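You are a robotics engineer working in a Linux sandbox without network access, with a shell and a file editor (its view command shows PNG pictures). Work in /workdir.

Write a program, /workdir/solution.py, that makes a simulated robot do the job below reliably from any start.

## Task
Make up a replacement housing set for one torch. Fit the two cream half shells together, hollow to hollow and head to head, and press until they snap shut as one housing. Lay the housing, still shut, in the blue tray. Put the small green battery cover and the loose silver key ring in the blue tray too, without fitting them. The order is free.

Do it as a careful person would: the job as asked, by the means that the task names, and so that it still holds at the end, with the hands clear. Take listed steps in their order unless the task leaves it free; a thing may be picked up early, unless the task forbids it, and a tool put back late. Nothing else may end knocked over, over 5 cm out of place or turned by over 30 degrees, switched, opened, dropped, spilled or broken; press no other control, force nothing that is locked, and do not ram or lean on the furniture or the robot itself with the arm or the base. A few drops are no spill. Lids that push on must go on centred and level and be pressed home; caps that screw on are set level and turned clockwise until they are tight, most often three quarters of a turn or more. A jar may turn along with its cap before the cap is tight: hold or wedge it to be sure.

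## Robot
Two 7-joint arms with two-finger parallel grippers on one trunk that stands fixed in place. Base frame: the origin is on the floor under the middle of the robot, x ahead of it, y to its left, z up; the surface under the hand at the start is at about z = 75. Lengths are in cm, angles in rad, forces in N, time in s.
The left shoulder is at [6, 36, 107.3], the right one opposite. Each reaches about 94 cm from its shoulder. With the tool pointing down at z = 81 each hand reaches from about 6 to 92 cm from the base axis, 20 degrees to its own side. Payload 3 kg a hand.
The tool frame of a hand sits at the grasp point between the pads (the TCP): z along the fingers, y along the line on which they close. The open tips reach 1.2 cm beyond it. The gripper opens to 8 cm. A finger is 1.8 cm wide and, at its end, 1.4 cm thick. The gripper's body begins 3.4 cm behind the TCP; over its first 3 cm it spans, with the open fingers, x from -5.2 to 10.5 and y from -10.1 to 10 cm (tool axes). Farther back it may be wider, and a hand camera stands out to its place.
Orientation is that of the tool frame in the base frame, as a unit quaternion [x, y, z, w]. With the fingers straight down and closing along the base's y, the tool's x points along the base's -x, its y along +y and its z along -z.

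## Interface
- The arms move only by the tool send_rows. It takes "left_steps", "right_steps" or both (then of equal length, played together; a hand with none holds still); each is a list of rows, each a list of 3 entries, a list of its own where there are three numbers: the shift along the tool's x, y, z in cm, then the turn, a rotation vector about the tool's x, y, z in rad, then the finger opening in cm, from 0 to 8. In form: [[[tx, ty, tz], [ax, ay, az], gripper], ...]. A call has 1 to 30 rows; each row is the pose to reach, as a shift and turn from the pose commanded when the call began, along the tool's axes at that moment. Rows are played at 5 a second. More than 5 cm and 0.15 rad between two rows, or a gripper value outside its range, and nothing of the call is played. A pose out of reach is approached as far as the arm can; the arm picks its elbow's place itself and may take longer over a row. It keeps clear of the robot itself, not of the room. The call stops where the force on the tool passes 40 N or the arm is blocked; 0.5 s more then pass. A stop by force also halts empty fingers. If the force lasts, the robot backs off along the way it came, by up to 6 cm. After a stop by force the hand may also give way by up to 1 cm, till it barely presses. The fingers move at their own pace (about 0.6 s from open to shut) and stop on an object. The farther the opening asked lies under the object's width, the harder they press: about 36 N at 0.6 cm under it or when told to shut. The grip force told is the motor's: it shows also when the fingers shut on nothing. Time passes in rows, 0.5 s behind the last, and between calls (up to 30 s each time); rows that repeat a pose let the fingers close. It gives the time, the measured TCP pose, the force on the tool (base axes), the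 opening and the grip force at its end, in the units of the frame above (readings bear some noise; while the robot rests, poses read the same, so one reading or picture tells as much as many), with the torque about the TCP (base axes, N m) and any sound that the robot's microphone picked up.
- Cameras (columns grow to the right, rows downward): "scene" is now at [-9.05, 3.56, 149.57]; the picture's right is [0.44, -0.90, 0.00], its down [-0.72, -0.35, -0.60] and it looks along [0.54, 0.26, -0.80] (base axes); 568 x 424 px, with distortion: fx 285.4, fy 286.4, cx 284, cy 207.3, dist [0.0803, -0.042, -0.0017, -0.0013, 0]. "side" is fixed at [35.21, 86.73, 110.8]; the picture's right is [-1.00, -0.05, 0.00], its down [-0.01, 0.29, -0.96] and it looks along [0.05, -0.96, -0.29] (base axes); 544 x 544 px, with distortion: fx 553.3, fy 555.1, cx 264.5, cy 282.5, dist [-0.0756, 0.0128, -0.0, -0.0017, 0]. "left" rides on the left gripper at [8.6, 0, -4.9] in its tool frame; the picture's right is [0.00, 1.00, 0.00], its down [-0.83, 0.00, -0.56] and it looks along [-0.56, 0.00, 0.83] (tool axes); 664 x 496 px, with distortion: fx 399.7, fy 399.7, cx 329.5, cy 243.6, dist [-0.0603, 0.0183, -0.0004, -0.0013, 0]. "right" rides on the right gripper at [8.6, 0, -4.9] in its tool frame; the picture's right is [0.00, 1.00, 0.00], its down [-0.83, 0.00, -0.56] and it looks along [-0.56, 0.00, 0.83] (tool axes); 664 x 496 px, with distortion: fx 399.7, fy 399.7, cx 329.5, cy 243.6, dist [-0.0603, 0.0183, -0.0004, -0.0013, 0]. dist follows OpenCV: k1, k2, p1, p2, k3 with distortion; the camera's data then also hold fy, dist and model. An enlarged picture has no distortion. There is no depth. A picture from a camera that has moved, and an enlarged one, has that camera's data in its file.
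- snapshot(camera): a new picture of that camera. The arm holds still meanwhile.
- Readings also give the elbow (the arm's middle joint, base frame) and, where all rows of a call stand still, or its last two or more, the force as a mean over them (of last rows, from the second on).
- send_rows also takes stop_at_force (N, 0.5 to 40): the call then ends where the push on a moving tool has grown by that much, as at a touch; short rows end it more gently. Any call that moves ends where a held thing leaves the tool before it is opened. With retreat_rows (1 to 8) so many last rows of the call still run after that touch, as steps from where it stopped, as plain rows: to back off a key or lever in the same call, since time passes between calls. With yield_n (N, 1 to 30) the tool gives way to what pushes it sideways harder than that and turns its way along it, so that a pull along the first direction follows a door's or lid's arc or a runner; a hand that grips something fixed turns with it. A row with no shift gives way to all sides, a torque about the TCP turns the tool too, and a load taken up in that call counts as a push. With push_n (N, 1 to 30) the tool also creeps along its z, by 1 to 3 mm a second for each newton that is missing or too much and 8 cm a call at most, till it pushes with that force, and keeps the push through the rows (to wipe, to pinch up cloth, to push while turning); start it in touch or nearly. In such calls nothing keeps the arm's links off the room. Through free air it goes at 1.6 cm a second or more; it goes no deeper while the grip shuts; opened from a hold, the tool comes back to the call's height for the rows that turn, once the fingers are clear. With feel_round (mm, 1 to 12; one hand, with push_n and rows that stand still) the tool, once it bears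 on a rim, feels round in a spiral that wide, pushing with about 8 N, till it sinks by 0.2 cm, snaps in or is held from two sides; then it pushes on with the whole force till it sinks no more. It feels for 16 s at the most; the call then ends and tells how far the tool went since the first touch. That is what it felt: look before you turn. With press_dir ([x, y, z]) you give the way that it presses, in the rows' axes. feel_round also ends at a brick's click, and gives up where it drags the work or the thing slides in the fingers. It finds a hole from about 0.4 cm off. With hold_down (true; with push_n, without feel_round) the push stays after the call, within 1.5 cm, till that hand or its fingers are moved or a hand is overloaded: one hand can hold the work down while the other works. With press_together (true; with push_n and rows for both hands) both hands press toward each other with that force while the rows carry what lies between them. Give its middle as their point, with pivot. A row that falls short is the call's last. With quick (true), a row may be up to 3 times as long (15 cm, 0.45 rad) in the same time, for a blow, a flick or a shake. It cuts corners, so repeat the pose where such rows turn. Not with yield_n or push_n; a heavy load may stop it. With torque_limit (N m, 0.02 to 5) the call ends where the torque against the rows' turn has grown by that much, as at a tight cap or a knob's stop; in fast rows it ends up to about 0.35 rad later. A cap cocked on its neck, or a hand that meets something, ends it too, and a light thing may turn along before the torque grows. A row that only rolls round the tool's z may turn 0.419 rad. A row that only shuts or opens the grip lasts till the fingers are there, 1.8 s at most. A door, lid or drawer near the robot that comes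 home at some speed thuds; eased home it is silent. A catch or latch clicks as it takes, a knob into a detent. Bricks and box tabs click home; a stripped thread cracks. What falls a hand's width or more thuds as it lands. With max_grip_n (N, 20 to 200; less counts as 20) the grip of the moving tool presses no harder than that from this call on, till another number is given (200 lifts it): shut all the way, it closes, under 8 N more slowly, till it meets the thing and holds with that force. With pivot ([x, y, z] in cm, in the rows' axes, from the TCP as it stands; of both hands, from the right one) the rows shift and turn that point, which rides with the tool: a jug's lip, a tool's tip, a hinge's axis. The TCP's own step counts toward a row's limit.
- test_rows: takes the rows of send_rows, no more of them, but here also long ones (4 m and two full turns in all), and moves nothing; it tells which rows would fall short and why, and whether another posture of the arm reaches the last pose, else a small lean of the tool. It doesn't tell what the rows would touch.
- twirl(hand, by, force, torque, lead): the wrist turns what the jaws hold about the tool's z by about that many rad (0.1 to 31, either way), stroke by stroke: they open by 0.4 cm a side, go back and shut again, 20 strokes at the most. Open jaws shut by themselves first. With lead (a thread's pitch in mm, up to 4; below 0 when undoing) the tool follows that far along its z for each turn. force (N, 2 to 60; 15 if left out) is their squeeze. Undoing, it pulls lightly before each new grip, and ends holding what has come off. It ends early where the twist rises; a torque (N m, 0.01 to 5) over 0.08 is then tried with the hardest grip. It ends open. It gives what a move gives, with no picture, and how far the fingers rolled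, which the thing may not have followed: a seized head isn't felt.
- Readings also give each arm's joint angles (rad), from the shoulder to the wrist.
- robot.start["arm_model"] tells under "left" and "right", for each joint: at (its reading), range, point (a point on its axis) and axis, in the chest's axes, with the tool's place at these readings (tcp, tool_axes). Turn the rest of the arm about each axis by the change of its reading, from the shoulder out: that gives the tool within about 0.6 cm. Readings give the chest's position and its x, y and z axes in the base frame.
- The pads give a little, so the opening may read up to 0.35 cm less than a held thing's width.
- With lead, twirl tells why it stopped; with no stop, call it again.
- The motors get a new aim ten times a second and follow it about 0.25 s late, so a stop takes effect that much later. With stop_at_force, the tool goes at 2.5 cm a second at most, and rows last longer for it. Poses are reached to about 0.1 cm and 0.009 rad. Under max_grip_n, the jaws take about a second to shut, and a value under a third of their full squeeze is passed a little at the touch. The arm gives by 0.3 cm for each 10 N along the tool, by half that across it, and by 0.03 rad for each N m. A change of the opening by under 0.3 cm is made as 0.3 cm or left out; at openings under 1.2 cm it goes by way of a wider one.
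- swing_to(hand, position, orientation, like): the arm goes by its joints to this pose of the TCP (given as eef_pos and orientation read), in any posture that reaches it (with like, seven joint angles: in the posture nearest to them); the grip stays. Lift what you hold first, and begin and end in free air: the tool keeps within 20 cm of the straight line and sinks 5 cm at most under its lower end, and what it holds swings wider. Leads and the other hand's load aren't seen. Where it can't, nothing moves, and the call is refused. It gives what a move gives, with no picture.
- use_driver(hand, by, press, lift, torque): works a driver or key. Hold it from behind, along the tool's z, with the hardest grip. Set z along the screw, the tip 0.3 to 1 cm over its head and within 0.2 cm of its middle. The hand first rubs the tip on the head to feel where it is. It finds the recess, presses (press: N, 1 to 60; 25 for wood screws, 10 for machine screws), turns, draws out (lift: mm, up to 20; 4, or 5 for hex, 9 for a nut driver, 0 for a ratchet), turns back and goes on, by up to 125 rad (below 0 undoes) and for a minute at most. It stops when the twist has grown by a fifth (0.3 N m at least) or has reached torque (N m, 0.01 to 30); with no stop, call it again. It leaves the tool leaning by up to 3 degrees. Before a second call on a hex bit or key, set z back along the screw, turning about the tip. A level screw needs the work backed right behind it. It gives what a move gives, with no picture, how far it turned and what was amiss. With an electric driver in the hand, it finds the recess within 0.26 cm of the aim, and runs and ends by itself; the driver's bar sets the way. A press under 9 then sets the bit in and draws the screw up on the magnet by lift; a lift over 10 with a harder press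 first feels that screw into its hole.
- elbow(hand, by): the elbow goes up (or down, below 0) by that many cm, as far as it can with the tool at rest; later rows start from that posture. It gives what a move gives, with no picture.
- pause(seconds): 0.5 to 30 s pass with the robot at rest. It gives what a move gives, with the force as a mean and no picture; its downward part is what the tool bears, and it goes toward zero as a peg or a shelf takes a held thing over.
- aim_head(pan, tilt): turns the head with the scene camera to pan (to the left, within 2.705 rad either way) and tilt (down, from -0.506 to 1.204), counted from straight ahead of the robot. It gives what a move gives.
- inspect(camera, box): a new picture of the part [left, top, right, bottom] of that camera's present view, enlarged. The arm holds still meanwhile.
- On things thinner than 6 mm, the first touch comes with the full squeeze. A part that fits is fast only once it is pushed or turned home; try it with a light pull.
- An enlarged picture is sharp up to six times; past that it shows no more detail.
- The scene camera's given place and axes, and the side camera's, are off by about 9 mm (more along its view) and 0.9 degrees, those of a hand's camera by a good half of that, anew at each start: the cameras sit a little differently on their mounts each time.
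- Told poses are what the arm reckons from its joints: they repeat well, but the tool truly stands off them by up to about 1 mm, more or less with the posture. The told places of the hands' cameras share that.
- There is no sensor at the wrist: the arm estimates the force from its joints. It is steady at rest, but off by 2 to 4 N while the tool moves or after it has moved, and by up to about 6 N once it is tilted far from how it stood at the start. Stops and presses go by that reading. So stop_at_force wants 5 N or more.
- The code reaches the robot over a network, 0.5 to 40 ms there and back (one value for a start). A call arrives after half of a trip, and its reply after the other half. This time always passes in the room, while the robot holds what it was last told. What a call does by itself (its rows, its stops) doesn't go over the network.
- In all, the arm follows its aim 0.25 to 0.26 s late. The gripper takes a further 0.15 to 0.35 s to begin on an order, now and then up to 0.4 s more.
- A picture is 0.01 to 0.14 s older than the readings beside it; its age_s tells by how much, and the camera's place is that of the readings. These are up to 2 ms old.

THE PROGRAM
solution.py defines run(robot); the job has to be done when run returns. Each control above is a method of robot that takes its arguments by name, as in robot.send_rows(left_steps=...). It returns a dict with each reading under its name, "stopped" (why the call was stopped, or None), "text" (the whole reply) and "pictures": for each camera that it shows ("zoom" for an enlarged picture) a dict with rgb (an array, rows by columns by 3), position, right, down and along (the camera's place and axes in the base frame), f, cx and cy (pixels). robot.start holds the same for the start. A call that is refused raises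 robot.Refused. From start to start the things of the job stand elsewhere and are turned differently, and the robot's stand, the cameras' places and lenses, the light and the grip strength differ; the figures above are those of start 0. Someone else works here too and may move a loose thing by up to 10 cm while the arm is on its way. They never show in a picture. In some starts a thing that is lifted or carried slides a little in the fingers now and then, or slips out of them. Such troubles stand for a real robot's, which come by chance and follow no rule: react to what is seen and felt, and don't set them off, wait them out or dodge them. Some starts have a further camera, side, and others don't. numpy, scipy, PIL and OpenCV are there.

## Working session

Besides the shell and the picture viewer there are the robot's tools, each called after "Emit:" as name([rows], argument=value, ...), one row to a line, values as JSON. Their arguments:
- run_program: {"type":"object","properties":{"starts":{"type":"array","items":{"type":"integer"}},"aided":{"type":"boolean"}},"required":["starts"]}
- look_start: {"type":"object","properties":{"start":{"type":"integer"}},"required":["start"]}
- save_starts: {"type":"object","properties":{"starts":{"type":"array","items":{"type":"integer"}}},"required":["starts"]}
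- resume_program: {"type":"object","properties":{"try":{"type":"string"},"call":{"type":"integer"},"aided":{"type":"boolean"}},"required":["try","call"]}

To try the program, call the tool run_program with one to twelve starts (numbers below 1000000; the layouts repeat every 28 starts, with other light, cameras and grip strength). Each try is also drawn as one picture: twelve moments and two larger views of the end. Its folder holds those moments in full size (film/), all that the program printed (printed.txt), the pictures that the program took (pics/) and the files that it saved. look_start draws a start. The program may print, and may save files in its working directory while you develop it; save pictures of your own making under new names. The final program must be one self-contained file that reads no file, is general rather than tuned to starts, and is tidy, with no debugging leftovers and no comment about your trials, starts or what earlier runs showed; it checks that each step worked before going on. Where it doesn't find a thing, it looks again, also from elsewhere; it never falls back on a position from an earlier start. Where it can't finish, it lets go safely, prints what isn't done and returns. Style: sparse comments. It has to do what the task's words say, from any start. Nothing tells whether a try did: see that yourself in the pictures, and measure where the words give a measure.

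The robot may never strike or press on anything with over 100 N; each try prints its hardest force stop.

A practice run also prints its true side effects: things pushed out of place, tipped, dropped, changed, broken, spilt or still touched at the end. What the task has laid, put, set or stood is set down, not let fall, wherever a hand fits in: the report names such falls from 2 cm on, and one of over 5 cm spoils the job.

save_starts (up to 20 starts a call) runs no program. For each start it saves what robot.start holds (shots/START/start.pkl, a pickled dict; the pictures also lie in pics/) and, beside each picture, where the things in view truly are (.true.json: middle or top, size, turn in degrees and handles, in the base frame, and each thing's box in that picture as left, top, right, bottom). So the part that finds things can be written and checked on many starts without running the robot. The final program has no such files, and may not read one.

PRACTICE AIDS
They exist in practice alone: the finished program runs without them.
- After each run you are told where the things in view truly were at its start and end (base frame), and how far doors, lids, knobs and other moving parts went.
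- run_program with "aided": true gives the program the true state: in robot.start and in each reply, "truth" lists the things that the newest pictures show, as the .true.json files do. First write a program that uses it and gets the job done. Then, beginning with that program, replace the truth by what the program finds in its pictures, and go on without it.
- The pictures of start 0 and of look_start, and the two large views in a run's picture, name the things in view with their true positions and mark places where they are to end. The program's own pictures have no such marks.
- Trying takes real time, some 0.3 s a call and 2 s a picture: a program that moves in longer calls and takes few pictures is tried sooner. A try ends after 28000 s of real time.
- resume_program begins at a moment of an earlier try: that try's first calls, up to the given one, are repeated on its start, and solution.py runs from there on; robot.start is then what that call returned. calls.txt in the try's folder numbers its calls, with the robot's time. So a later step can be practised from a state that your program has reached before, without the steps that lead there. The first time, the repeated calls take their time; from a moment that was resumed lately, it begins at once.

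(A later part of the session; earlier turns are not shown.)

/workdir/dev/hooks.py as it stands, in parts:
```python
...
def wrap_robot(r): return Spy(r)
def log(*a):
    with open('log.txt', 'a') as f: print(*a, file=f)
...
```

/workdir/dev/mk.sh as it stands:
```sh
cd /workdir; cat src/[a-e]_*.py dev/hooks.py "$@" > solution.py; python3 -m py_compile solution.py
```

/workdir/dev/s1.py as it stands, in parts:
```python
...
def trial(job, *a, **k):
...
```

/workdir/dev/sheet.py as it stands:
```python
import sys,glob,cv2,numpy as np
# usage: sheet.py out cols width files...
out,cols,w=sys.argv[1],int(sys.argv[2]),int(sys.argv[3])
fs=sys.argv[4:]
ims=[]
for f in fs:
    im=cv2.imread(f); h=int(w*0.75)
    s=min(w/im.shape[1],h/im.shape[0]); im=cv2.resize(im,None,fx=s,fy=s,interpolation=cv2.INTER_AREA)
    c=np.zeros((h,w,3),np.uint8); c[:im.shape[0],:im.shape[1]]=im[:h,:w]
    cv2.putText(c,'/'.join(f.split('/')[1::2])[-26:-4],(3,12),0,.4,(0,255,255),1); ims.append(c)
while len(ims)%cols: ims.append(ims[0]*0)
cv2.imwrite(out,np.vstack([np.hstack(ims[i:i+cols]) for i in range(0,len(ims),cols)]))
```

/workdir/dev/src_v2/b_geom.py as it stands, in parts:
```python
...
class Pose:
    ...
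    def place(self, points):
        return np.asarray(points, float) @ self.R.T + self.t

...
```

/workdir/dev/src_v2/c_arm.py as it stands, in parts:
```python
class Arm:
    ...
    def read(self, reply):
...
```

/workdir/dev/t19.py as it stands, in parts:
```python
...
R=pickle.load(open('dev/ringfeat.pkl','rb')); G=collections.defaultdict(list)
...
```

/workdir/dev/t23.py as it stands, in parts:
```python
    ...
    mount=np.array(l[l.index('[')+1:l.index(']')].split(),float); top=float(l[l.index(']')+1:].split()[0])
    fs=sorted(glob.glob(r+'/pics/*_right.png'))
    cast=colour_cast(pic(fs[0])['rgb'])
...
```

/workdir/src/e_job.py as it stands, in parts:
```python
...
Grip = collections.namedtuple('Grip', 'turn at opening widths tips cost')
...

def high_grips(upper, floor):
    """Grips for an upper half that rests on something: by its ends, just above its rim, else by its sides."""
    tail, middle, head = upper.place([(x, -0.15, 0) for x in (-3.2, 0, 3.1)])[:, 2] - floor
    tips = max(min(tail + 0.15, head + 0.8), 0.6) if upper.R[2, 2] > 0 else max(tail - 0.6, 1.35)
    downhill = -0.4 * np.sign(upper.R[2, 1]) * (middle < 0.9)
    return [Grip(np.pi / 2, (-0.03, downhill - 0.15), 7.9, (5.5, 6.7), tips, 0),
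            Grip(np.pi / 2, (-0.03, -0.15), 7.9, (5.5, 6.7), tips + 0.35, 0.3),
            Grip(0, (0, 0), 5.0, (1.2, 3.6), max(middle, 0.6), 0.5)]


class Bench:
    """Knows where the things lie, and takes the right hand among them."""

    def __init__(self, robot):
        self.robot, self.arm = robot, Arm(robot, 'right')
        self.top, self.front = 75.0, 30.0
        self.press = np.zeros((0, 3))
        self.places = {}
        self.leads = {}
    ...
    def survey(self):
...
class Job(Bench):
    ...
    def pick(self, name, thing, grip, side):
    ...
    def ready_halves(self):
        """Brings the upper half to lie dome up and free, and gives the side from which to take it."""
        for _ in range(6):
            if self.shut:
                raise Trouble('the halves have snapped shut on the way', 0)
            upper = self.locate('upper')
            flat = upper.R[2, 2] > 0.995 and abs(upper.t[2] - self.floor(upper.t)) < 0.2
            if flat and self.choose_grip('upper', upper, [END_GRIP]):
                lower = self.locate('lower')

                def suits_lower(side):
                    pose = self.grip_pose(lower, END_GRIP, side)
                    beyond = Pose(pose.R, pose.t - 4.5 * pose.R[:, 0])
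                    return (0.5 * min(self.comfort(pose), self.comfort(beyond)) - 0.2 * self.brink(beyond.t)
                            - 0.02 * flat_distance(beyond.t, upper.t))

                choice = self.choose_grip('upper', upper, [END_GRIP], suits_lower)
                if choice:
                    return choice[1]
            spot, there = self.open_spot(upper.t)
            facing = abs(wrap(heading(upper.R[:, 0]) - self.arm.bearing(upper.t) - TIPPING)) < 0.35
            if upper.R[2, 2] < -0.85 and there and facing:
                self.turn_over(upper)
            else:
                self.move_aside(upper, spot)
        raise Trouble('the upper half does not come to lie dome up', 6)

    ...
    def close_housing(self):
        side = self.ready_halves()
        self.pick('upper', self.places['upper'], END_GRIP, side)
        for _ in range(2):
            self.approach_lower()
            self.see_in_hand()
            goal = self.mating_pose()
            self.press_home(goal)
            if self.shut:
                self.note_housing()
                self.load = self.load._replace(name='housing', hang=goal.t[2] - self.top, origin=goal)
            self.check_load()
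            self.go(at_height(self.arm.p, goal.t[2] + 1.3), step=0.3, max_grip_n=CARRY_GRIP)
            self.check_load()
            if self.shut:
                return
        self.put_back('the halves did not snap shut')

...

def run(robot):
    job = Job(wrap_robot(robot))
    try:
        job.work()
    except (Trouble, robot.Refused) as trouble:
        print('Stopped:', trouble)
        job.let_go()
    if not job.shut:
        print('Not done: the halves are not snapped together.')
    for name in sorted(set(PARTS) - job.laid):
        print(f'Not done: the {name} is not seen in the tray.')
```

Emit:
run_program(starts=[5,7,13], aided=true)

```text
start 5: the program ran to its end; ended at 739 s after 419 calls; force stops 3, the hardest at 40 N; side effects: none; picture: runs/033_start5/film.png
truly, at the start (base frame, cm): lower shell middle [42.5, -36.4, 75.7], turned 54.0 degrees; blue parts tray top [49.9, 16.7, 75.3], turned 41.0 degrees; battery cover middle [60.9, -8.8, 75.2], turned 75.0 degrees; blue parts tray middle [49.9, 16.7, 77.0], turned 41.0 degrees; key ring middle [64.2, -20.2, 75.1], turned -120.0 degrees; press lever middle [68.9, 26.2, 100.2], turned to -0.0 degrees (shut 0.0, open 100.0); press ram middle [74.0, 22.0, 91.0], slid to -0.0 (shut 0.0, open 5.2); screw jar middle [61.0, 41.0, 78.0], turned 90.0 degrees; torch button middle [68.0, 36.3, 76.4], slid to -0.0 (shut 0.0, open 0.1); torch middle [69.0, 37.0, 76.2], turned 159.0 degrees; mating upper half middle [52.8, -3.0, 75.7], turned 90.0 degrees; light module middle [73.1, -26.9, 75.5], turned -96.0 degrees; steel parts dish middle [45.0, 47.0, 76.7], turned 90.0 degrees; torch middle [72.8, -45.2, 76.2], turned 64.0 degrees; light module middle [73.4, -21.1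, 75.7], turned -131.0 degrees; light module middle [77.0, -30.9, 75.5], turned -80.0 degrees
truly, at the end (base frame, cm): lower shell middle [46.5, -37.5, 75.7], turned 149.0 degrees; blue parts tray top [49.9, 16.7, 75.3], turned 41.0 degrees; battery cover middle [60.9, -8.8, 75.2], turned 75.0 degrees; blue parts tray middle [49.9, 16.7, 77.0], turned 41.0 degrees; key ring middle [64.2, -20.2, 75.1], turned -120.0 degrees; mating upper half middle [45.6, -39.1, 76.0], turned 130.0 degrees; torch middle [72.8, -45.2, 76.2], turned 64.0 degrees; light module middle [73.1, -26.9, 75.5], turned -96.0 degrees; light module middle [77.0, -30.9, 75.5], turned -80.0 degrees; light module middle [73.4, -21.1, 75.7], turned -131.0 degrees; light module middle [77.3, -25.5, 75.7], turned 59.0 degrees; light module middle [76.6, -22.7, 75.7], turned -106.0 degrees; torch middle [79.6, -48.0, 76.2], turned -70.0 degrees; light module middle [82.7, -35.7, 75.7], turned -17.0 degrees; light module middle [81.5, -27.5, 75.7], turned -95.0 degrees; torch middle [82.4, -49.4, 79.2], turned 42.0 degrees
truly, parts that move: press lever turns from 0 (shut) to 100 (open) degrees: -0 at the start, -0 to -0 on the way, -0 at the end; press ram slides from 0 (shut) to 52 (open) mm: -0 at the start, -0 to -0 on the way, -0 at the end; torch button slides from 0 (shut) to 1 (open) mm: -0 at the start, -0 to -0 on the way, -0 at the end

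start 7: the program ran to its end; ended at 583 s after 368 calls; force stops 0; side effects: none; picture: runs/033_start7/film.png
truly, at the start (base frame, cm): lower shell middle [47.9, -11.0, 75.7], turned 13.0 degrees; blue parts tray top [47.0, 16.1, 75.3], turned 135.0 degrees; battery cover middle [69.2, -9.3, 75.2], turned -138.0 degrees; blue parts tray middle [47.0, 16.1, 77.0], turned 135.0 degrees; key ring middle [68.1, -22.5, 75.1], turned -165.0 degrees; press lever middle [73.9, 21.2, 100.2], turned to -0.0 degrees (shut 0.0, open 100.0); press ram middle [79.0, 17.0, 91.0], slid to -0.0 (shut 0.0, open 5.2); screw jar middle [66.0, 36.0, 78.0], turned 90.0 degrees; mating upper half middle [57.8, -8.0, 75.7], turned 90.0 degrees; torch button middle [73.0, 31.2, 76.4], slid to -0.0 (shut 0.0, open 0.1); steel parts dish middle [50.0, 42.0, 76.7], turned 90.0 degrees; torch middle [74.0, 32.0, 76.2], turned 159.0 degrees; light module middle [78.4, -26.1, 75.7], turned -131.0 degrees; light module middle [78.1, -32.0, 75.5], turned -96.0 degrees; light module middle [81.6, -27.7, 75.7], turned -106.0 degrees; light module middle [82.3, -30.5, 75.7], turned 59.0 degrees
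truly, at the end (base frame, cm): lower shell middle [47.2, -10.6, 75.7], turned 12.0 degrees; blue parts tray top [47.0, 16.1, 75.3], turned 135.0 degrees; battery cover middle [69.2, -9.3, 75.2], turned -138.0 degrees; blue parts tray middle [47.0, 16.1, 77.0], turned 135.0 degrees; key ring middle [68.1, -22.5, 75.1], turned -165.0 degrees; mating upper half middle [48.9, -30.1, 75.7], turned -69.0 degrees; light module middle [78.4, -26.1, 75.7], turned -131.0 degrees; light module middle [78.1, -32.0, 75.5], turned -96.0 degrees; light module middle [81.6, -27.7, 75.7], turned -106.0 degrees; pliers middle [49.9, 53.8, 75.8], turned 180.0 degrees; press ram middle [79.0, 17.0, 91.0], slid to -0.0 (shut 0.0, open 5.2); steel parts dish middle [50.0, 42.0, 76.7], turned 90.0 degrees; light module middle [82.3, -30.5, 75.7], turned 59.0 degrees; press lever middle [73.9, 21.2, 100.2], turned to -0.0 degrees (shut 0.0, open 100.0)
truly, parts that move: press lever turns from 0 (shut) to 100 (open) degrees: -0 at the start, -0 to -0 on the way, -0 at the end; press ram slides from 0 (shut) to 52 (open) mm: -0 at the start, -0 to -0 on the way, -0 at the end; torch button slides from 0 (shut) to 1 (open) mm: -0 at the start, -0 to -0 on the way, -0 at the end

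start 13: the program ran to its end; ended at 254 s after 158 calls; force stops 1, the hardest at 40 N; side effects: none; picture: runs/033_start13/film.png
truly, at the start (base frame, cm): lower shell middle [51.2, -18.5, 75.7], turned 134.0 degrees; blue parts tray top [42.7, 24.8, 75.3], turned 88.0 degrees; battery cover middle [68.2, -6.5, 75.2], turned 136.0 degrees; blue parts tray middle [42.7, 24.8, 77.0], turned 88.0 degrees; key ring middle [63.6, -4.5, 75.1], turned -99.0 degrees; press lever middle [68.9, 26.2, 100.2], turned to -0.0 degrees (shut 0.0, open 100.0); press ram middle [74.0, 22.0, 91.0], slid to -0.0 (shut 0.0, open 5.2); light module middle [73.4, -21.1, 75.7], turned -131.0 degrees; light module middle [73.1, -26.9, 75.5], turned -96.0 degrees; light module middle [76.6, -22.7, 75.7], turned -106.0 degrees; screw jar middle [61.0, 41.0, 78.0], turned 90.0 degrees; light module middle [77.3, -25.5, 75.7], turned 59.0 degrees; mating upper half middle [52.8, -3.0, 75.7], turned 90.0 degrees; light module middle [77.0, -30.9, 75.5], turned -80.0 degrees; light module middle [81.3, -23.7, 75.7], turned -144.0 degrees; torch button middle [68.0, 36.3, 76.4], slid to -0.0 (shut 0.0, open 0.1)
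truly, at the end (base frame, cm): lower shell middle [53.1, -20.8, 75.7], turned 174.0 degrees; blue parts tray top [42.7, 24.8, 75.3], turned 88.0 degrees; battery cover middle [68.2, -6.5, 75.2], turned 136.0 degrees; blue parts tray middle [42.7, 24.8, 77.0], turned 88.0 degrees; key ring middle [63.6, -4.5, 75.1], turned -99.0 degrees; mating upper half middle [51.2, -22.5, 76.0], turned 143.0 degrees; light module middle [73.4, -21.1, 75.7], turned -131.0 degrees; light module middle [73.1, -26.9, 75.5], turned -96.0 degrees; light module middle [76.6, -22.7, 75.7], turned -106.0 degrees; light module middle [77.3, -25.5, 75.7], turned 59.0 degrees; light module middle [77.0, -30.9, 75.5], turned -80.0 degrees; light module middle [81.3, -23.7, 75.7], turned -144.0 degrees; light module middle [81.5, -27.5, 75.7], turned -95.0 degrees; light module middle [83.0, -21.3, 75.8], turned -68.0 degrees; light module middle [85.0, -21.4, 75.7], turned -45.0 degrees; light module middle [84.8, -15.2, 75.5], turned 100.0 degrees
truly, parts that move: press lever turns from 0 (shut) to 100 (open) degrees: -0 at the start, -0 to -0 on the way, -0 at the end; press ram slides from 0 (shut) to 52 (open) mm: -0 at the start, -0 to -0 on the way, -0 at the end; torch button slides from 0 (shut) to 1 (open) mm: -0 at the start, -0 to -0 on the way, -0 at the end; module switch slides from 0 (shut) to 0 (open) mm: -0 at the start, -0 to -0 on the way, -0 at the end
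```

```bash
cd /workdir; cat > dev/sum.py <<'E'
import sys,re
for f in sys.argv[1:]:
    print('#',f); skip=False; nfit=0
    for l in open(f+'/log.txt'):
        if l.startswith('====='): print(); print(l[6:-1].replace("'",''),end=' :: '); skip=True; nfit=0; continue
        if skip:
            if l.startswith(' grip'): skip=False
            if l.startswith('SCRAMBLE'): skip=False; print('SCRAMBLE-TROUBLE',end=' ')
            continue
        if l.startswith('fit'): nfit+=1
        m=re.match(r'pick upper \[\s*\S+\s+\S+\s+(\S+?)\s*\] \[\s*\S+\s+(\S+)\s+(\S+?)\s*\] (\S+) \d \(\[.*?, .*?, (.*?)\], .*?, (\d+)\)',l)
        if m: print(f'pick(z{float(m[1])-75:.2f} p{m[2]} r{m[3]} c{m[4]} true {m[5]}/{m[6]})',end=' ')
        elif l.startswith(' grip'): print('gap',l.split()[-2],end=' ')
        elif l.startswith('drag'): print('drag',end=' ')
        elif l.startswith(' tipped'): print('tip',end=' ')
        elif l.startswith('TROUBLE'): print('T:',l[8:60].strip(),l.split()[-1],end=' | ')
        elif l.startswith('READY'): print('READY',l.split()[1],'fits',nfit,end='')
    print()
E
python3 dev/sum.py runs/033_start*
```

```text
# runs/033_start13

(lower, (-0.3, -0.0), -0.0) {h: 2.0} 18 :: pick(z1.11 p-2.7 r-22.2 c0 true 76.7/22) gap 6.22 READY 65 fits 3
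(lower, (-0.1, -0.5), -0.0) {h: 2.1} 65 :: pick(z0.55 p5.2 r14.9 c0 true 76.3/15) gap 6.3 READY 109 fits 3
(lower, (-0.1, 0.6), -0.05) {h: 2.2} 109 :: pick(z0.35 p2.1 r-10.9 c0 true 76.0/15) gap 4.96 T: the upper is not held 141 141 | pick(z0.44 p0.9 r-17. c0.3 true 76.1/18) gap 4.12 T: the upper is not held 154 154 | 
# runs/033_start5

(lower, (0.0, 0.2), -0.0) {h: 2.0} 18 :: pick(z1.34 p-0.4 r-17.9 c0 true 76.9/22) gap 6.23 READY 67 fits 3
(lower, (-0.5, 0.7), 0.01) {h: 2.1} 67 :: pick(z0.43 p2.3 r-14.8 c0 true 76.0/16) gap 6.23 READY 114 fits 3
(lower, (0.3, -0.5), 0.04) {h: 2.2} 114 :: pick(z0.55 p0.7 r20.5 c0 true 76.1/20) gap 6.26 READY 162 fits 3
(lower, (-0.1, 0.5), 0.02) {h: 2.3} 162 :: pick(z0.47 p3.1 r-15.9 c0 true 76.1/17) gap 6.26 READY 206 fits 3
(lower, (0.2, -0.8), -0.01) {h: 2.4} 206 :: pick(z0.64 p4.6 r13.8 c0 true 76.2/14) gap 6.26 READY 250 fits 3
(lower, (0.1, -0.2), 0.05) {h: 2.5} 250 :: pick(z0.82 p10. r12.6 c0 true 76.5/16) gap 6.32 READY 300 fits 3
(lower, (0.1, -0.4), 0.11) {h: 2.6} 300 :: pick(z0.63 p5.3 r12.9 c0 true 76.2/13) gap 6.26 READY 346 fits 3
(lower, (-0.1, 0.6), 0.12) {h: 2.7} 346 :: pick(z0.60 p7.1 r-10.4 c0 true 76.2/12) gap 4.59 T: the upper is not held 399 399 | pick(z0.56 p3.3 r-19.4 c0.3 true 76.1/20) gap 4.15 T: the upper is not held 414 414 | 
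# runs/033_start7

(lower, (0.1, -0.0), 0.0) {h: 2.0} 18 :: pick(z1.29 p-0.3 r-22.3 c0 true 76.9/22) gap 6.21 READY 67 fits 3
(lower, (-0.3, -0.3), -0.0) {h: 2.1} 67 :: pick(z0.63 p4.8 r16.5 c0 true 76.3/17) gap 6.29 READY 109 fits 3
(lower, (0.3, 0.0), -0.02) {h: 2.2} 109 :: pick(z1.29 p-0.9 r-22.4 c0 true 76.9/22) gap 6.21 READY 151 fits 3
(lower, (0.1, -0.6), -0.05) {h: 2.3} 151 :: pick(z0.60 p5.8 r12.6 c0 true 76.3/14) gap 6.25 READY 193 fits 3
(lower, (0.2, 0.2), -0.07) {h: 2.4} 193 :: pick(z1.30 p-1.3 r-24.1 c0 true 76.9/24) gap 6.21 READY 238 fits 3
(lower, (0.2, -0.7), 0.01) {h: 2.5} 238 :: pick(z0.54 p2.7 r18.4 c0 true 76.2/19) gap 6.27 READY 284 fits 3
(lower, (-0.3, 0.5), 0.23) {h: 2.6} 284 :: pick(z0.56 p-1.4 r-18.1 c0 true 76.1/18) gap 6.21 READY 328 fits 3
(lower, (0.3, -0.1), -0.07) {h: 2.7} 328 :: pick(z0.79 p11. r9.1 c0 true 76.5/14) gap 6.31 READY 368 fits 3
```

```bash
cd /workdir; tail -40 runs/033_start13/log.txt | grep -v '^     ' | cut -c1-130; tail -150 runs/033_start5/log.txt | grep -v '^     ' | tail -14 | cut -c1-130; ls runs/033_start13/pics/*zoom.png | tail -2; ls runs/033_start5/pics/*zoom.png | tail -3; python3 dev/sheet.py dev/m.png 2 500 $(ls runs/033_start13/pics/*zoom.png | tail -2) $(ls runs/033_start5/pics/*zoom.png | tail -2); sed -n '/^13[6-9]\|^14[01]\|^15[0-4]/p' runs/033_start13/trace.txt | cut -c1-200
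```

```text
 down -0.11 [-1.3 -0.5  0.8] 6.3
UNTANGLE [-0.997, 0.48, 1.176, 2.656, -1.03, 0.511, -2.695]
fit upper [ 43.393 -20.823  74.964] [-52.4  -0.   -0. ] 1.0 ([43.3, -20.7, 75.7], -52.0, 0)
fit lower [ 51.353 -19.431  76.172] [126.2  -2.7  -3.1] 1.0 ([51.1, -19.4, 75.7], 126.0, 4)
READY 109 ([43.3, -20.7, 75.7], -52.0, 0) ([51.1, -19.4, 75.7], 126.0, 4)
===== ('lower', (-0.1, 0.6), -0.05) {'h': 2.2} 109
fit upper [ 43.422 -20.83   74.967] [-52.4   0.   -0. ] 1.0 ([43.3, -20.7, 75.7], -52.0, 0)
fit lower [ 51.325 -19.428  76.172] [126.2  -2.7  -3.2] 1.0 ([51.1, -19.4, 75.7], 126.0, 4)
pick upper [ 43.401 -20.815  74.971] [-52.4   0.   -0. ] 0 0 ([43.3, -20.7, 75.7], -52.0, 0)
 touch [0.032 0.004 0.03 ] [-0.6  1.7  2.7]
 grip [-0.008 -0.016  0.15 ] [0.  1.8 0.8] 6.26 123
fit upper [ 49.963 -20.785  75.347] [109.8   2.1 -10.9] 0.81 ([49.5, -20.9, 76.0], 110.0, 15)
pick upper [ 49.963 -20.785  75.347] [109.8   2.1 -10.9] 0 1 ([49.5, -20.9, 76.0], 110.0, 15)
 grip [0.048 0.048 0.69 ] [-0.5 -0.2  0. ] 4.96 141
TROUBLE the upper is not held 141
fit upper [ 49.798 -20.671  75.437] [103.4   0.9 -17. ] 0.84 ([49.3, -20.7, 76.1], 103.0, 18)
pick upper [ 49.798 -20.671  75.437] [103.4   0.9 -17. ] 0.3 1 ([49.3, -20.7, 76.1], 103.0, 18)
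 grip [0.245 0.146 1.52 ] [1.5 1.5 2.3] 4.12 154
TROUBLE the upper is not held 154
 down 0.09 [1.9 2.7 2.8] 2.35
fit lower [ 42.985 -37.638  76.266] [ 59.6  -2.6 -22. ] 0.7 ([43.0, -37.8, 75.7], 59.0, 22)
fit lower [ 42.894 -37.596  76.258] [ 58.5  -3.  -21.9] 0.6 ([43.0, -37.8, 75.7], 59.0, 22)
fit None [ 42.704 -37.6    75.768] [ 50.   0. 180.] 0.55 ([41.8, -36.7, 76.2], 67.0, 12)
fit upper [ 42.048 -36.726  75.603] [ 67.5   7.1 -10.4] 0.8 ([41.8, -36.7, 76.2], 67.0, 12)
pick upper [ 42.048 -36.726  75.603] [ 67.5   7.1 -10.4] 0 1 ([41.8, -36.7, 76.2], 67.0, 12)
 grip [-0.047 -0.085  1.092] [ 1.2 -0.3  1.5] 4.59 399
TROUBLE the upper is not held 399
 down -1.18 [ 1.6 -0.6  1.6] 0.0
fit upper [ 46.026 -39.073  75.555] [127.2   3.3 -19.4] 0.8 ([45.7, -39.4, 76.1], 127.0, 20)
pick upper [ 46.026 -39.073  75.555] [127.2   3.3 -19.4] 0.3 1 ([45.7, -39.4, 76.1], 127.0, 20)
 grip [0.015 0.059 1.632] [2.7 0.8 4.5] 4.15 414
TROUBLE the upper is not held 414
 down -0.08 [ 1.  -1.2  1.2] 0.0
runs/033_start13/pics/161_zoom.png
runs/033_start13/pics/175_zoom.png
runs/033_start5/pics/439_zoom.png
runs/033_start5/pics/443_zoom.png
runs/033_start5/pics/454_zoom.png
136 225.5 [ 49.7 -20.9  76.9] [-0.    0.44  0.26  2.47 -0.43  0.27  0.3 ] 7.96 [-1.2 -0.8  0.8]
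137 226.5 [ 49.7 -20.9  76.9] [-0.02  0.44  0.27  2.47 -0.42  0.27  0.29] 7.96 [-1.1 -0.4  0.9]
138 227.4 [ 49.8 -20.9  76.8] [-0.    0.44  0.26  2.46 -0.43  0.27  0.3 ] 7.96 [-1.6 -0.7 -0.2]
139 228.3 [ 49.7 -20.9  76.9] [-0.01  0.44  0.26  2.47 -0.43  0.27  0.3 ] 7.96 [-1.   0.  -0.9]
140 229.3 [ 49.8 -20.9  76.8] [-0.    0.44  0.26  2.47 -0.43  0.27  0.3 ] 7.96 [-0.7  0.2 -0.6]
141 231.2 [ 49.8 -20.8  76.9] [-0.    0.44  0.26  2.47 -0.43  0.27  0.3 ] 4.96 [-0.5 -0.2  0. ] stopped in row 3 (right hand): the held thing left the tool; the commanded pose is now the measured one
150 243.9 [ 50.  -20.6  77.3] [ 0.01  0.43  0.26  2.46 -0.39  0.28  0.39] 7.96 [-1.1  1.2  1.2]
151 244.9 [ 49.9 -20.7  77.2] [ 0.01  0.43  0.26  2.47 -0.39  0.28  0.39] 7.96 [-0.3  1.8  1.2]
152 245.8 [ 49.9 -20.7  77.2] [ 0.01  0.43  0.26  2.47 -0.39  0.28  0.39] 7.96 [0.  1.8 0.9]
153 246.8 [ 50.  -20.6  77.2] [ 0.01  0.43  0.26  2.46 -0.39  0.28  0.39] 7.96 [-1.5  1.2  1.7]
154 248.5 [ 50.2 -20.5  77.7] [ 0.02  0.42  0.25  2.47 -0.39  0.28  0.4 ] 4.12 [1.5 1.5 2.3] stops so far: 1, the hardest at 40 N stopped in row 1 (right hand): the force on the tool passed its limit 
```

View /workdir/dev/m.png

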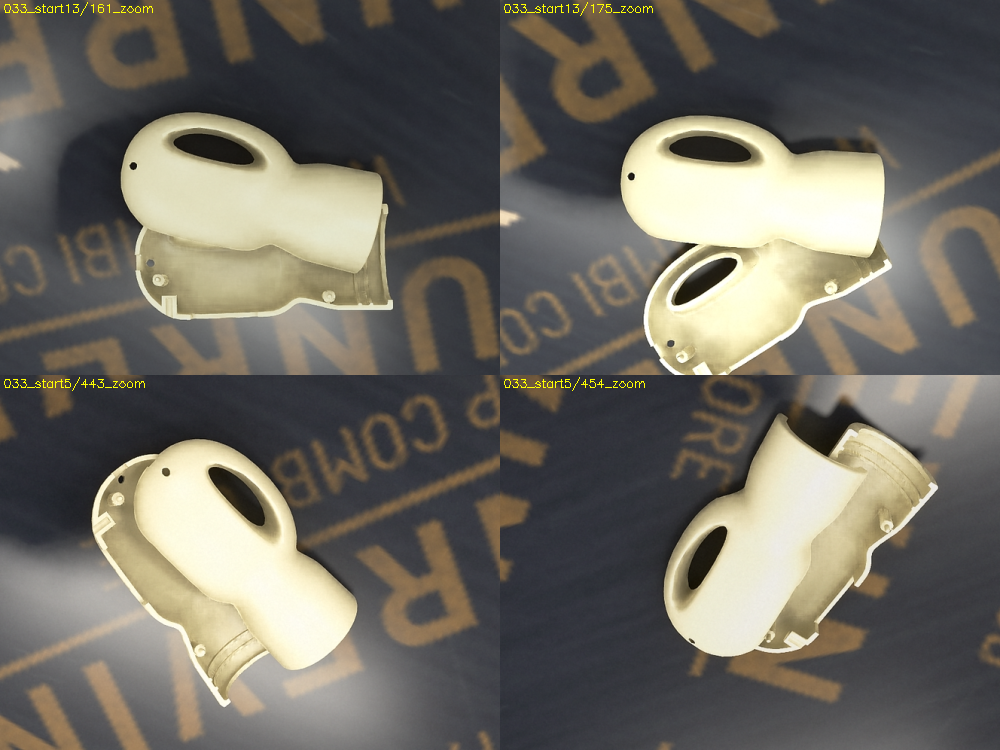

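```bash
cd /workdir; python3 - <<'E'
p='src/e_job.py'; s=open(p).read()
a=s.index('def high_grips('); b=s.index('class Bench:')
s=s[:a]+'''def high_grips(upper, floor):
    """Grips for an upper half that rests on something: by its ends, level with its rim, else by its sides."""
    tail, middle, head = upper.place([(x, -0.15, 0) for x in (-3.2, 0, 3.1)])[:, 2] - floor
    leaning = middle < 0.9
    tips = max(min(tail + 0.15 - 0.25 * leaning, head + 0.8), 0.5) if upper.R[2, 2] > 0 else max(tail - 0.6, 1.35)
    downhill = -np.sign(upper.R[2, 1])
    ends = [Grip(np.pi / 2, (-0.03, downhill * aside - 0.15), 7.9, (5.5, 6.7), tips, cost)
            for aside, cost in ((0.6 * leaning, 0), (0.3, 0.3))]
    return ends + [Grip(0, (0, 0), 5.0, (1.2, 3.6), max(middle, 0.6), 0.6)]


'''+s[b:]
open(p,'w').write(s)
s=open('dev/s1.py').read()
s=s.replace("for _ in range(2):\n        try:\n            job.ready","for _ in range(6):\n        try:\n            job.ready")
s=s[:s.index('def run(robot)')]+'''def run(robot):
    job = Job(wrap_robot(robot)); job.survey()
    rng = np.random.default_rng(int(robot.start['right_eef_pos'][0] * 100))
    for k in range(8):
        trial(job, 'lower', (round(rng.normal() * 0.3, 1), round(rng.uniform(0.4, 0.9), 1) * (1 if k % 4 else -1)), round(rng.normal() * 0.08, 2), h=2.0 + 0.1 * k)
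'''
open('dev/s1.py','w').write(s)
E
sh dev/mk.sh dev/s1.py
```

```text
(no output)
```

Emit:
run_program(starts=[5,7,13], aided=true)

```text
start 5: the program ran to its end; ended at 734 s after 457 calls; force stops 2, the hardest at 40 N; side effects: none; picture: runs/034_start5/film.png
truly, at the start (base frame, cm): lower shell middle [42.5, -36.4, 75.7], turned 54.0 degrees; blue parts tray top [49.9, 16.7, 75.3], turned 41.0 degrees; battery cover middle [60.9, -8.8, 75.2], turned 75.0 degrees; blue parts tray middle [49.9, 16.7, 77.0], turned 41.0 degrees; key ring middle [64.2, -20.2, 75.1], turned -120.0 degrees; press lever middle [68.9, 26.2, 100.2], turned to -0.0 degrees (shut 0.0, open 100.0); press ram middle [74.0, 22.0, 91.0], slid to -0.0 (shut 0.0, open 5.2); screw jar middle [61.0, 41.0, 78.0], turned 90.0 degrees; torch button middle [68.0, 36.3, 76.4], slid to -0.0 (shut 0.0, open 0.1); torch middle [69.0, 37.0, 76.2], turned 159.0 degrees; mating upper half middle [52.8, -3.0, 75.7], turned 90.0 degrees; light module middle [73.1, -26.9, 75.5], turned -96.0 degrees; steel parts dish middle [45.0, 47.0, 76.7], turned 90.0 degrees; torch middle [72.8, -45.2, 76.2], turned 64.0 degrees; light module middle [73.4, -21.1, 75.7], turned -131.0 degrees; light module middle [77.0, -30.9, 75.5], turned -80.0 degrees
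truly, at the end (base frame, cm): lower shell middle [52.0, -33.7, 75.7], turned -37.0 degrees; blue parts tray top [49.9, 16.7, 75.3], turned 41.0 degrees; battery cover middle [60.9, -8.8, 75.2], turned 75.0 degrees; blue parts tray middle [49.9, 16.7, 77.0], turned 41.0 degrees; key ring middle [64.2, -20.2, 75.1], turned -120.0 degrees; mating upper half middle [43.6, -35.8, 75.7], turned -72.0 degrees; light module middle [73.1, -26.9, 75.5], turned -96.0 degrees; torch middle [72.8, -45.2, 76.2], turned 64.0 degrees; light module middle [73.4, -21.1, 75.7], turned -131.0 degrees; light module middle [77.0, -30.9, 75.5], turned -80.0 degrees; light module middle [77.3, -25.5, 75.7], turned 59.0 degrees; light module middle [76.6, -22.7, 75.7], turned -106.0 degrees; torch middle [74.7, -51.4, 76.2], turned 54.0 degrees; light module middle [81.5, -27.5, 75.7], turned -95.0 degrees; light module middle [81.3, -23.7, 75.7], turned -144.0 degrees; light module middle [85.3, -28.3, 76.8], turned -43.0 degrees
truly, parts that move: press lever turns from 0 (shut) to 100 (open) degrees: -0 at the start, -0 to -0 on the way, -0 at the end; press ram slides from 0 (shut) to 52 (open) mm: -0 at the start, -0 to -0 on the way, -0 at the end; torch button slides from 0 (shut) to 1 (open) mm: -0 at the start, -0 to -0 on the way, -0 at the end; module switch slides from 0 (shut) to 0 (open) mm: -0 at the start, -0 to -0 on the way, -0 at the end

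start 7: the program ran to its end; ended at 665 s after 398 calls; force stops 0; side effects: none; picture: runs/034_start7/film.png
truly, at the start (base frame, cm): lower shell middle [47.9, -11.0, 75.7], turned 13.0 degrees; blue parts tray top [47.0, 16.1, 75.3], turned 135.0 degrees; battery cover middle [69.2, -9.3, 75.2], turned -138.0 degrees; blue parts tray middle [47.0, 16.1, 77.0], turned 135.0 degrees; key ring middle [68.1, -22.5, 75.1], turned -165.0 degrees; press lever middle [73.9, 21.2, 100.2], turned to -0.0 degrees (shut 0.0, open 100.0); press ram middle [79.0, 17.0, 91.0], slid to -0.0 (shut 0.0, open 5.2); screw jar middle [66.0, 36.0, 78.0], turned 90.0 degrees; mating upper half middle [57.8, -8.0, 75.7], turned 90.0 degrees; torch button middle [73.0, 31.2, 76.4], slid to -0.0 (shut 0.0, open 0.1); steel parts dish middle [50.0, 42.0, 76.7], turned 90.0 degrees; torch middle [74.0, 32.0, 76.2], turned 159.0 degrees; light module middle [78.4, -26.1, 75.7], turned -131.0 degrees; light module middle [78.1, -32.0, 75.5], turned -96.0 degrees; light module middle [81.6, -27.7, 75.7], turned -106.0 degrees; light module middle [82.3, -30.5, 75.7], turned 59.0 degrees
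truly, at the end (base frame, cm): lower shell middle [48.0, -10.4, 75.7], turned 36.0 degrees; blue parts tray top [47.0, 16.1, 75.3], turned 135.0 degrees; battery cover middle [69.2, -9.3, 75.2], turned -138.0 degrees; blue parts tray middle [47.0, 16.1, 77.0], turned 135.0 degrees; key ring middle [68.1, -22.5, 75.1], turned -165.0 degrees; mating upper half middle [46.4, -26.7, 75.7], turned -60.0 degrees; light module middle [78.4, -26.1, 75.7], turned -131.0 degrees; light module middle [78.1, -32.0, 75.5], turned -96.0 degrees; light module middle [81.6, -27.7, 75.7], turned -106.0 degrees; press ram middle [79.0, 17.0, 91.0], slid to -0.0 (shut 0.0, open 5.2); pliers middle [49.9, 53.8, 75.8], turned 180.0 degrees; press lever middle [73.9, 21.2, 100.2], turned to -0.0 degrees (shut 0.0, open 100.0); steel parts dish middle [50.0, 42.0, 76.7], turned 90.0 degrees; light module middle [82.3, -30.5, 75.7], turned 59.0 degrees
truly, parts that move: press lever turns from 0 (shut) to 100 (open) degrees: -0 at the start, -0 to -0 on the way, -0 at the end; press ram slides from 0 (shut) to 52 (open) mm: -0 at the start, -0 to -0 on the way, -0 at the end; torch button slides from 0 (shut) to 1 (open) mm: -0 at the start, -0 to -0 on the way, -0 at the end

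start 13: the program ran to its end; ended at 836 s after 482 calls; force stops 0; side effects: none; picture: runs/034_start13/film.png
truly, at the start (base frame, cm): lower shell middle [51.2, -18.5, 75.7], turned 134.0 degrees; blue parts tray top [42.7, 24.8, 75.3], turned 88.0 degrees; battery cover middle [68.2, -6.5, 75.2], turned 136.0 degrees; blue parts tray middle [42.7, 24.8, 77.0], turned 88.0 degrees; key ring middle [63.6, -4.5, 75.1], turned -99.0 degrees; press lever middle [68.9, 26.2, 100.2], turned to -0.0 degrees (shut 0.0, open 100.0); press ram middle [74.0, 22.0, 91.0], slid to -0.0 (shut 0.0, open 5.2); light module middle [73.4, -21.1, 75.7], turned -131.0 degrees; light module middle [73.1, -26.9, 75.5], turned -96.0 degrees; light module middle [76.6, -22.7, 75.7], turned -106.0 degrees; screw jar middle [61.0, 41.0, 78.0], turned 90.0 degrees; light module middle [77.3, -25.5, 75.7], turned 59.0 degrees; mating upper half middle [52.8, -3.0, 75.7], turned 90.0 degrees; light module middle [77.0, -30.9, 75.5], turned -80.0 degrees; light module middle [81.3, -23.7, 75.7], turned -144.0 degrees; torch button middle [68.0, 36.3, 76.4], slid to -0.0 (shut 0.0, open 0.1)
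truly, at the end (base frame, cm): lower shell middle [52.5, -19.2, 75.7], turned 131.0 degrees; blue parts tray top [42.7, 24.8, 75.3], turned 88.0 degrees; battery cover middle [68.2, -6.5, 75.2], turned 136.0 degrees; blue parts tray middle [42.7, 24.8, 77.0], turned 88.0 degrees; key ring middle [63.6, -4.5, 75.1], turned -99.0 degrees; mating upper half middle [46.3, -23.7, 75.7], turned -58.0 degrees; light module middle [73.4, -21.1, 75.7], turned -131.0 degrees; light module middle [73.1, -26.9, 75.5], turned -96.0 degrees; module switch middle [73.0, -28.1, 76.3], slid to -0.0 (shut 0.0, open 0.0); light module middle [76.6, -22.7, 75.7], turned -106.0 degrees; light module middle [77.3, -25.5, 75.7], turned 59.0 degrees; light module middle [81.3, -23.7, 75.7], turned -144.0 degrees; light module middle [83.0, -21.3, 75.8], turned -68.0 degrees; light module middle [85.0, -21.4, 75.7], turned -45.0 degrees; light module middle [84.8, -15.2, 75.5], turned 100.0 degrees; torch middle [72.8, -45.2, 76.2], turned 64.0 degrees
truly, parts that move: press lever turns from 0 (shut) to 100 (open) degrees: -0 at the start, -0 to -0 on the way, -0 at the end; press ram slides from 0 (shut) to 52 (open) mm: -0 at the start, -0 to -0 on the way, -0 at the end; torch button slides from 0 (shut) to 1 (open) mm: -0 at the start, -0 to -0 on the way, -0 at the end; module switch slides from 0 (shut) to 0 (open) mm: -0 at the start, -0 to -0 on the way, -0 at the end
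```

```bash
cd /workdir; python3 dev/sum.py runs/034_start* | cut -c1-700
```

```text
# runs/034_start13

(lower, (-0.3, -0.5), -0.0) {h: 2.0} 18 :: pick(z0.55 p2.9 r19.2 c0 true 76.2/19) gap 6.26 READY 67 fits 3
(lower, (-0.2, 0.6), -0.01) {h: 2.1} 67 :: pick(z0.46 p2.7 r-17.1 c0 true 76.1/18) gap 6.28 READY 113 fits 3
(lower, (-0.1, 0.9), -0.09) {h: 2.2} 113 :: pick(z0.38 p2.2 r-13.5 c0 true 76.0/15) gap 6.24 READY 160 fits 3
(lower, (-0.2, 0.5), -0.02) {h: 2.3} 160 :: pick(z1.17 p-2.2 r-24.3 c0 true 76.7/22) gap 6.19 READY 209 fits 3
(lower, (-0.4, -0.8), 0.1) {h: 2.4} 209 :: T: the upper is not to be found 291 291 | pick(z0.64 p1.1 r27.4 c0 true 76.3/27) gap 6.28 READY 339 fits 16
(lower, (-0.1, 0.5), -0.0) {h: 2.5} 339 :: pick(z0.76 p6.9 r-22. c0 true 76.3/23) gap 6.32 READY 386 fits 3
(lower, (-0.2, 0.4), 0.06) {h: 2.6} 386 :: pick(z1.19 p-1.5 r-2.5 c0 true 76.8/4) gap 6.22 READY 435 fits 3
(lower, (0.3, 0.8), -0.05) {h: 2.7} 435 :: pick(z0.52 p3.4 r-19.5 c0 true 76.1/20) gap 6.3 READY 482 fits 3
# runs/034_start5

(lower, (0.0, -0.5), -0.01) {h: 2.0} 18 :: pick(z0.84 p9.6 r12.8 c0 true 76.5/16) gap 6.29 READY 70 fits 3
(lower, (-0.6, 0.7), 0.05) {h: 2.1} 70 :: pick(z0.47 p2. r-14.3 c0 true 76.0/15) gap 6.17 READY 119 fits 3
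(lower, (0.3, 0.8), 0.08) {h: 2.2} 119 :: pick(z0.57 p3.3 r-20.4 c0 true 76.1/20) gap 6.29 READY 167 fits 3
(lower, (-0.2, 0.6), 0.02) {h: 2.3} 167 :: pick(z1.62 p5.2 r2.3 c0 true 76.8/57) gap 0.0 T: the upper is not held 203 203 | pick(z1.37 p-6.2 r-21. c0.3 true 76.9/23) gap 6.26 pick(z1.36 p-9.1 r-20.6 c0 true 76.9/22) gap 2.36 T: the upper is not held 231 231 | READY 243 fits 6
(lower, (0.3, -0.6), -0.01) {h: 2.4} 243 :: pick(z0.64 p6.4 r12.5 c0 true 76.3/14) gap 6.32 READY 287 fits 3
(lower, (0.1, 0.8), 0.04) {h: 2.5} 287 :: pick(z0.56 p2.7 r-19. c0 true 76.1/19) gap 6.29 READY 332 fits 3
(lower, (0.1, 0.8), 0.07) {h: 2.6} 332 :: pick(z1.36 p-0.2 r-14.6 c0 true 76.9/22) gap 4.77 T: the upper is not held 362 362 | pick(z0.80 p8.1 r-18.1 c0.3 true 76.4/19) gap 6.29 READY 412 fits 7
(lower, (-0.1, 0.6), 0.07) {h: 2.7} 412 :: pick(z0.62 p1.8 r-21.4 c0 true 76.2/22) gap 6.26 READY 457 fits 5
# runs/034_start7

(lower, (0.1, -0.6), 0.18) {h: 2.0} 18 :: pick(z0.61 p3.2 r20. c0 true 76.3/21) gap 6.2 READY 66 fits 3
(lower, (-0.3, 0.6), -0.01) {h: 2.1} 66 :: pick(z0.50 p2.7 r-19.1 c0 true 76.1/19) gap 6.28 READY 128 fits 5
(lower, (0.3, 0.7), -0.04) {h: 2.2} 128 :: pick(z0.50 p2.3 r-18.6 c0 true 76.1/18) gap 6.28 READY 187 fits 5
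(lower, (0.1, 0.8), -0.06) {h: 2.3} 187 :: pick(z0.50 p2.2 r-18.8 c0 true 76.1/18) gap 6.28 READY 229 fits 3
(lower, (0.2, -0.8), -0.07) {h: 2.4} 229 :: pick(z0.59 p5.6 r13.8 c0 true 76.3/15) gap 6.27 READY 270 fits 3
(lower, (0.3, 0.5), 0.01) {h: 2.5} 270 :: pick(z0.53 p2.4 r-20.4 c0 true 76.1/20) gap 6.28 READY 312 fits 3
(lower, (-0.4, 0.9), 0.16) {h: 2.6} 312 :: pick(z0.78 p7. r-21.5 c0 true 76.4/22) gap 6.32 READY 355 fits 3
(lower, (0.3, 0.7), -0.04) {h: 2.7} 355 :: pick(z0.37 p1.9 r-14.1 c0 true 76.0/15) gap 6.27 READY 398 fits 4
```

```bash
cd /workdir; awk '/=====.*-0.4, -0.8/{f=1} /READY 339/{f=0} f' runs/034_start13/log.txt | grep -v '^     ' | cut -c1-120 | tail -n +6; grep -c . runs/034_start13/calls.txt; ls runs/034_start13/pics/*.png | awk -F/ '{print $4}' | tr '\n' ' ' | sed 's/_right.png/r/g; s/_zoom.png/z/g' | cut -c1-900
```

```text
 grip [0.009 0.038 0.084] [-0.2  0.9 -0.8] 6.26 225
fit lower [ 52.341 -19.176  76.209] [143.9  -2.4  -3.3] 0.58 ([52.0, -19.4, 75.7], 143.0, 11)
fit None [ 52.107 -19.417  75.706] [140.   0.   0.] 0.55 ([53.7, -18.1, 76.3], 152.0, 27)
fit lower [ 52.276 -19.207  76.203] [143.   -2.3  -3.3] 0.56 ([52.0, -19.4, 75.7], 143.0, 11)
fit None [ 51.111 -15.829  75.706] [90.  0.  0.] 0.55 ([53.7, -18.1, 76.3], 152.0, 27)
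fit None [ 52.311 -19.229  75.706] [140.   0.   0.] 0.55 ([53.7, -18.1, 76.3], 152.0, 27)
fit lower [ 52.342 -19.185  76.211] [144.   -2.4  -3.3] 0.59 ([52.0, -19.4, 75.7], 143.0, 11)
fit None [ 52.161 -19.271  75.706] [140.   0.   0.] 0.55 ([53.7, -18.1, 76.3], 152.0, 27)
fit lower [ 52.391 -19.313  76.203] [142.8  -2.3  -3.3] 0.55 ([52.0, -19.4, 75.7], 143.0, 11)
fit lower [ 52.324 -19.154  76.199] [143.8  -2.2  -3.3] 0.59 ([52.0, -19.4, 75.7], 143.0, 11)
fit lower [ 52.336 -19.183  76.211] [143.9  -2.3  -3.3] 0.58 ([52.0, -19.4, 75.7], 143.0, 11)
fit None [ 52.135 -19.187  75.706] [140.   0.   0.] 0.55 ([53.7, -18.1, 76.3], 152.0, 27)
TROUBLE the upper is not to be found 291
fit lower [ 52.334 -19.173  76.208] [143.9  -2.4  -3.3] 0.59 ([52.0, -19.4, 75.7], 143.0, 11)
fit None [ 52.043 -19.209  75.706] [140.   0.   0.] 0.55 ([53.7, -18.1, 76.3], 152.0, 27)
fit upper [ 53.751 -18.266  75.639] [152.    1.1  27.4] 0.83 ([53.7, -18.1, 76.3], 152.0, 27)
pick upper [ 53.751 -18.266  75.639] [152.    1.1  27.4] 0 1 ([53.7, -18.1, 76.3], 152.0, 27)
 grip [-0.056  0.016  0.604] [-0.3  0.4  0.7] 6.28 324
 down -0.03 [-1.3  1.   1.9] 6.28
fit upper [ 42.647 -21.526  75.004] [-51.4   0.   -0. ] 1.0 ([42.5, -21.5, 75.7], -51.0, 0)
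fit lower [ 52.538 -19.459  76.205] [132.4  -2.4  -3.3] 1.0 ([52.3, -19.5, 75.7], 132.0, 4)
482
000_left.png 000r 000_scene.png 000_side.png 005r 007r 010r 012r 014r 017r 019r 022r 025r 026z 027z 029r 030z 032r 033z 037z 057r 058z 078r 079z 081r 082z 085r 086z 088r 089z 094z 111r 112z 132r 133z 135r 136z 139r 140z 142r 143z 148z 167r 168z 185r 186z 188r 189z 192r 193z 195r 196z 200z 218r 219z 236r 237z 242r 243z 245r 246z 248r 249z 253z 269r 270z 272r 273z 278r 280r 282r 284r 286r 289r 291r 292z 294r 295z 296z 299r 300z 302r 303z 306r 308r 310r 313r 315r 317r 319r 321r 322z 325r 326z 328r 329z 331r 332z 338r 339z 341r 342z 346r 348r 350r 353r 355r 357r 359r 360z 379r 380z 382r 383z 385r 386z 388r 389z 394z 407r 408z 428r 429z 432r 433z 435r 436z 438r 439z 443z 461r 462z 480r 481z 483r 484z 486r 487z 489r 490z 494z 512r 513z 528r 529z 531r 532z 
```

```bash
cd /workdir; d=runs/034_start13/pics; python3 dev/sheet.py dev/m.png 3 400 $d/269_right.png $d/270_zoom.png $d/273_zoom.png $d/292_zoom.png $d/300_zoom.png $d/342_zoom.png;  awk '/=====.*-0.4, -0.8/{f=1} /READY 339/{f=0} f' runs/034_start13/log.txt | grep -B60 -m1 'fit lower \[ 52.341' | grep '^     ' | sort -k4,4 -n -r | head -5
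```

```text
     lower True True 1.0
     lower True True 0.58
     lower True True 0.53
     upper False True 0.41
     upper True True 0.39
```

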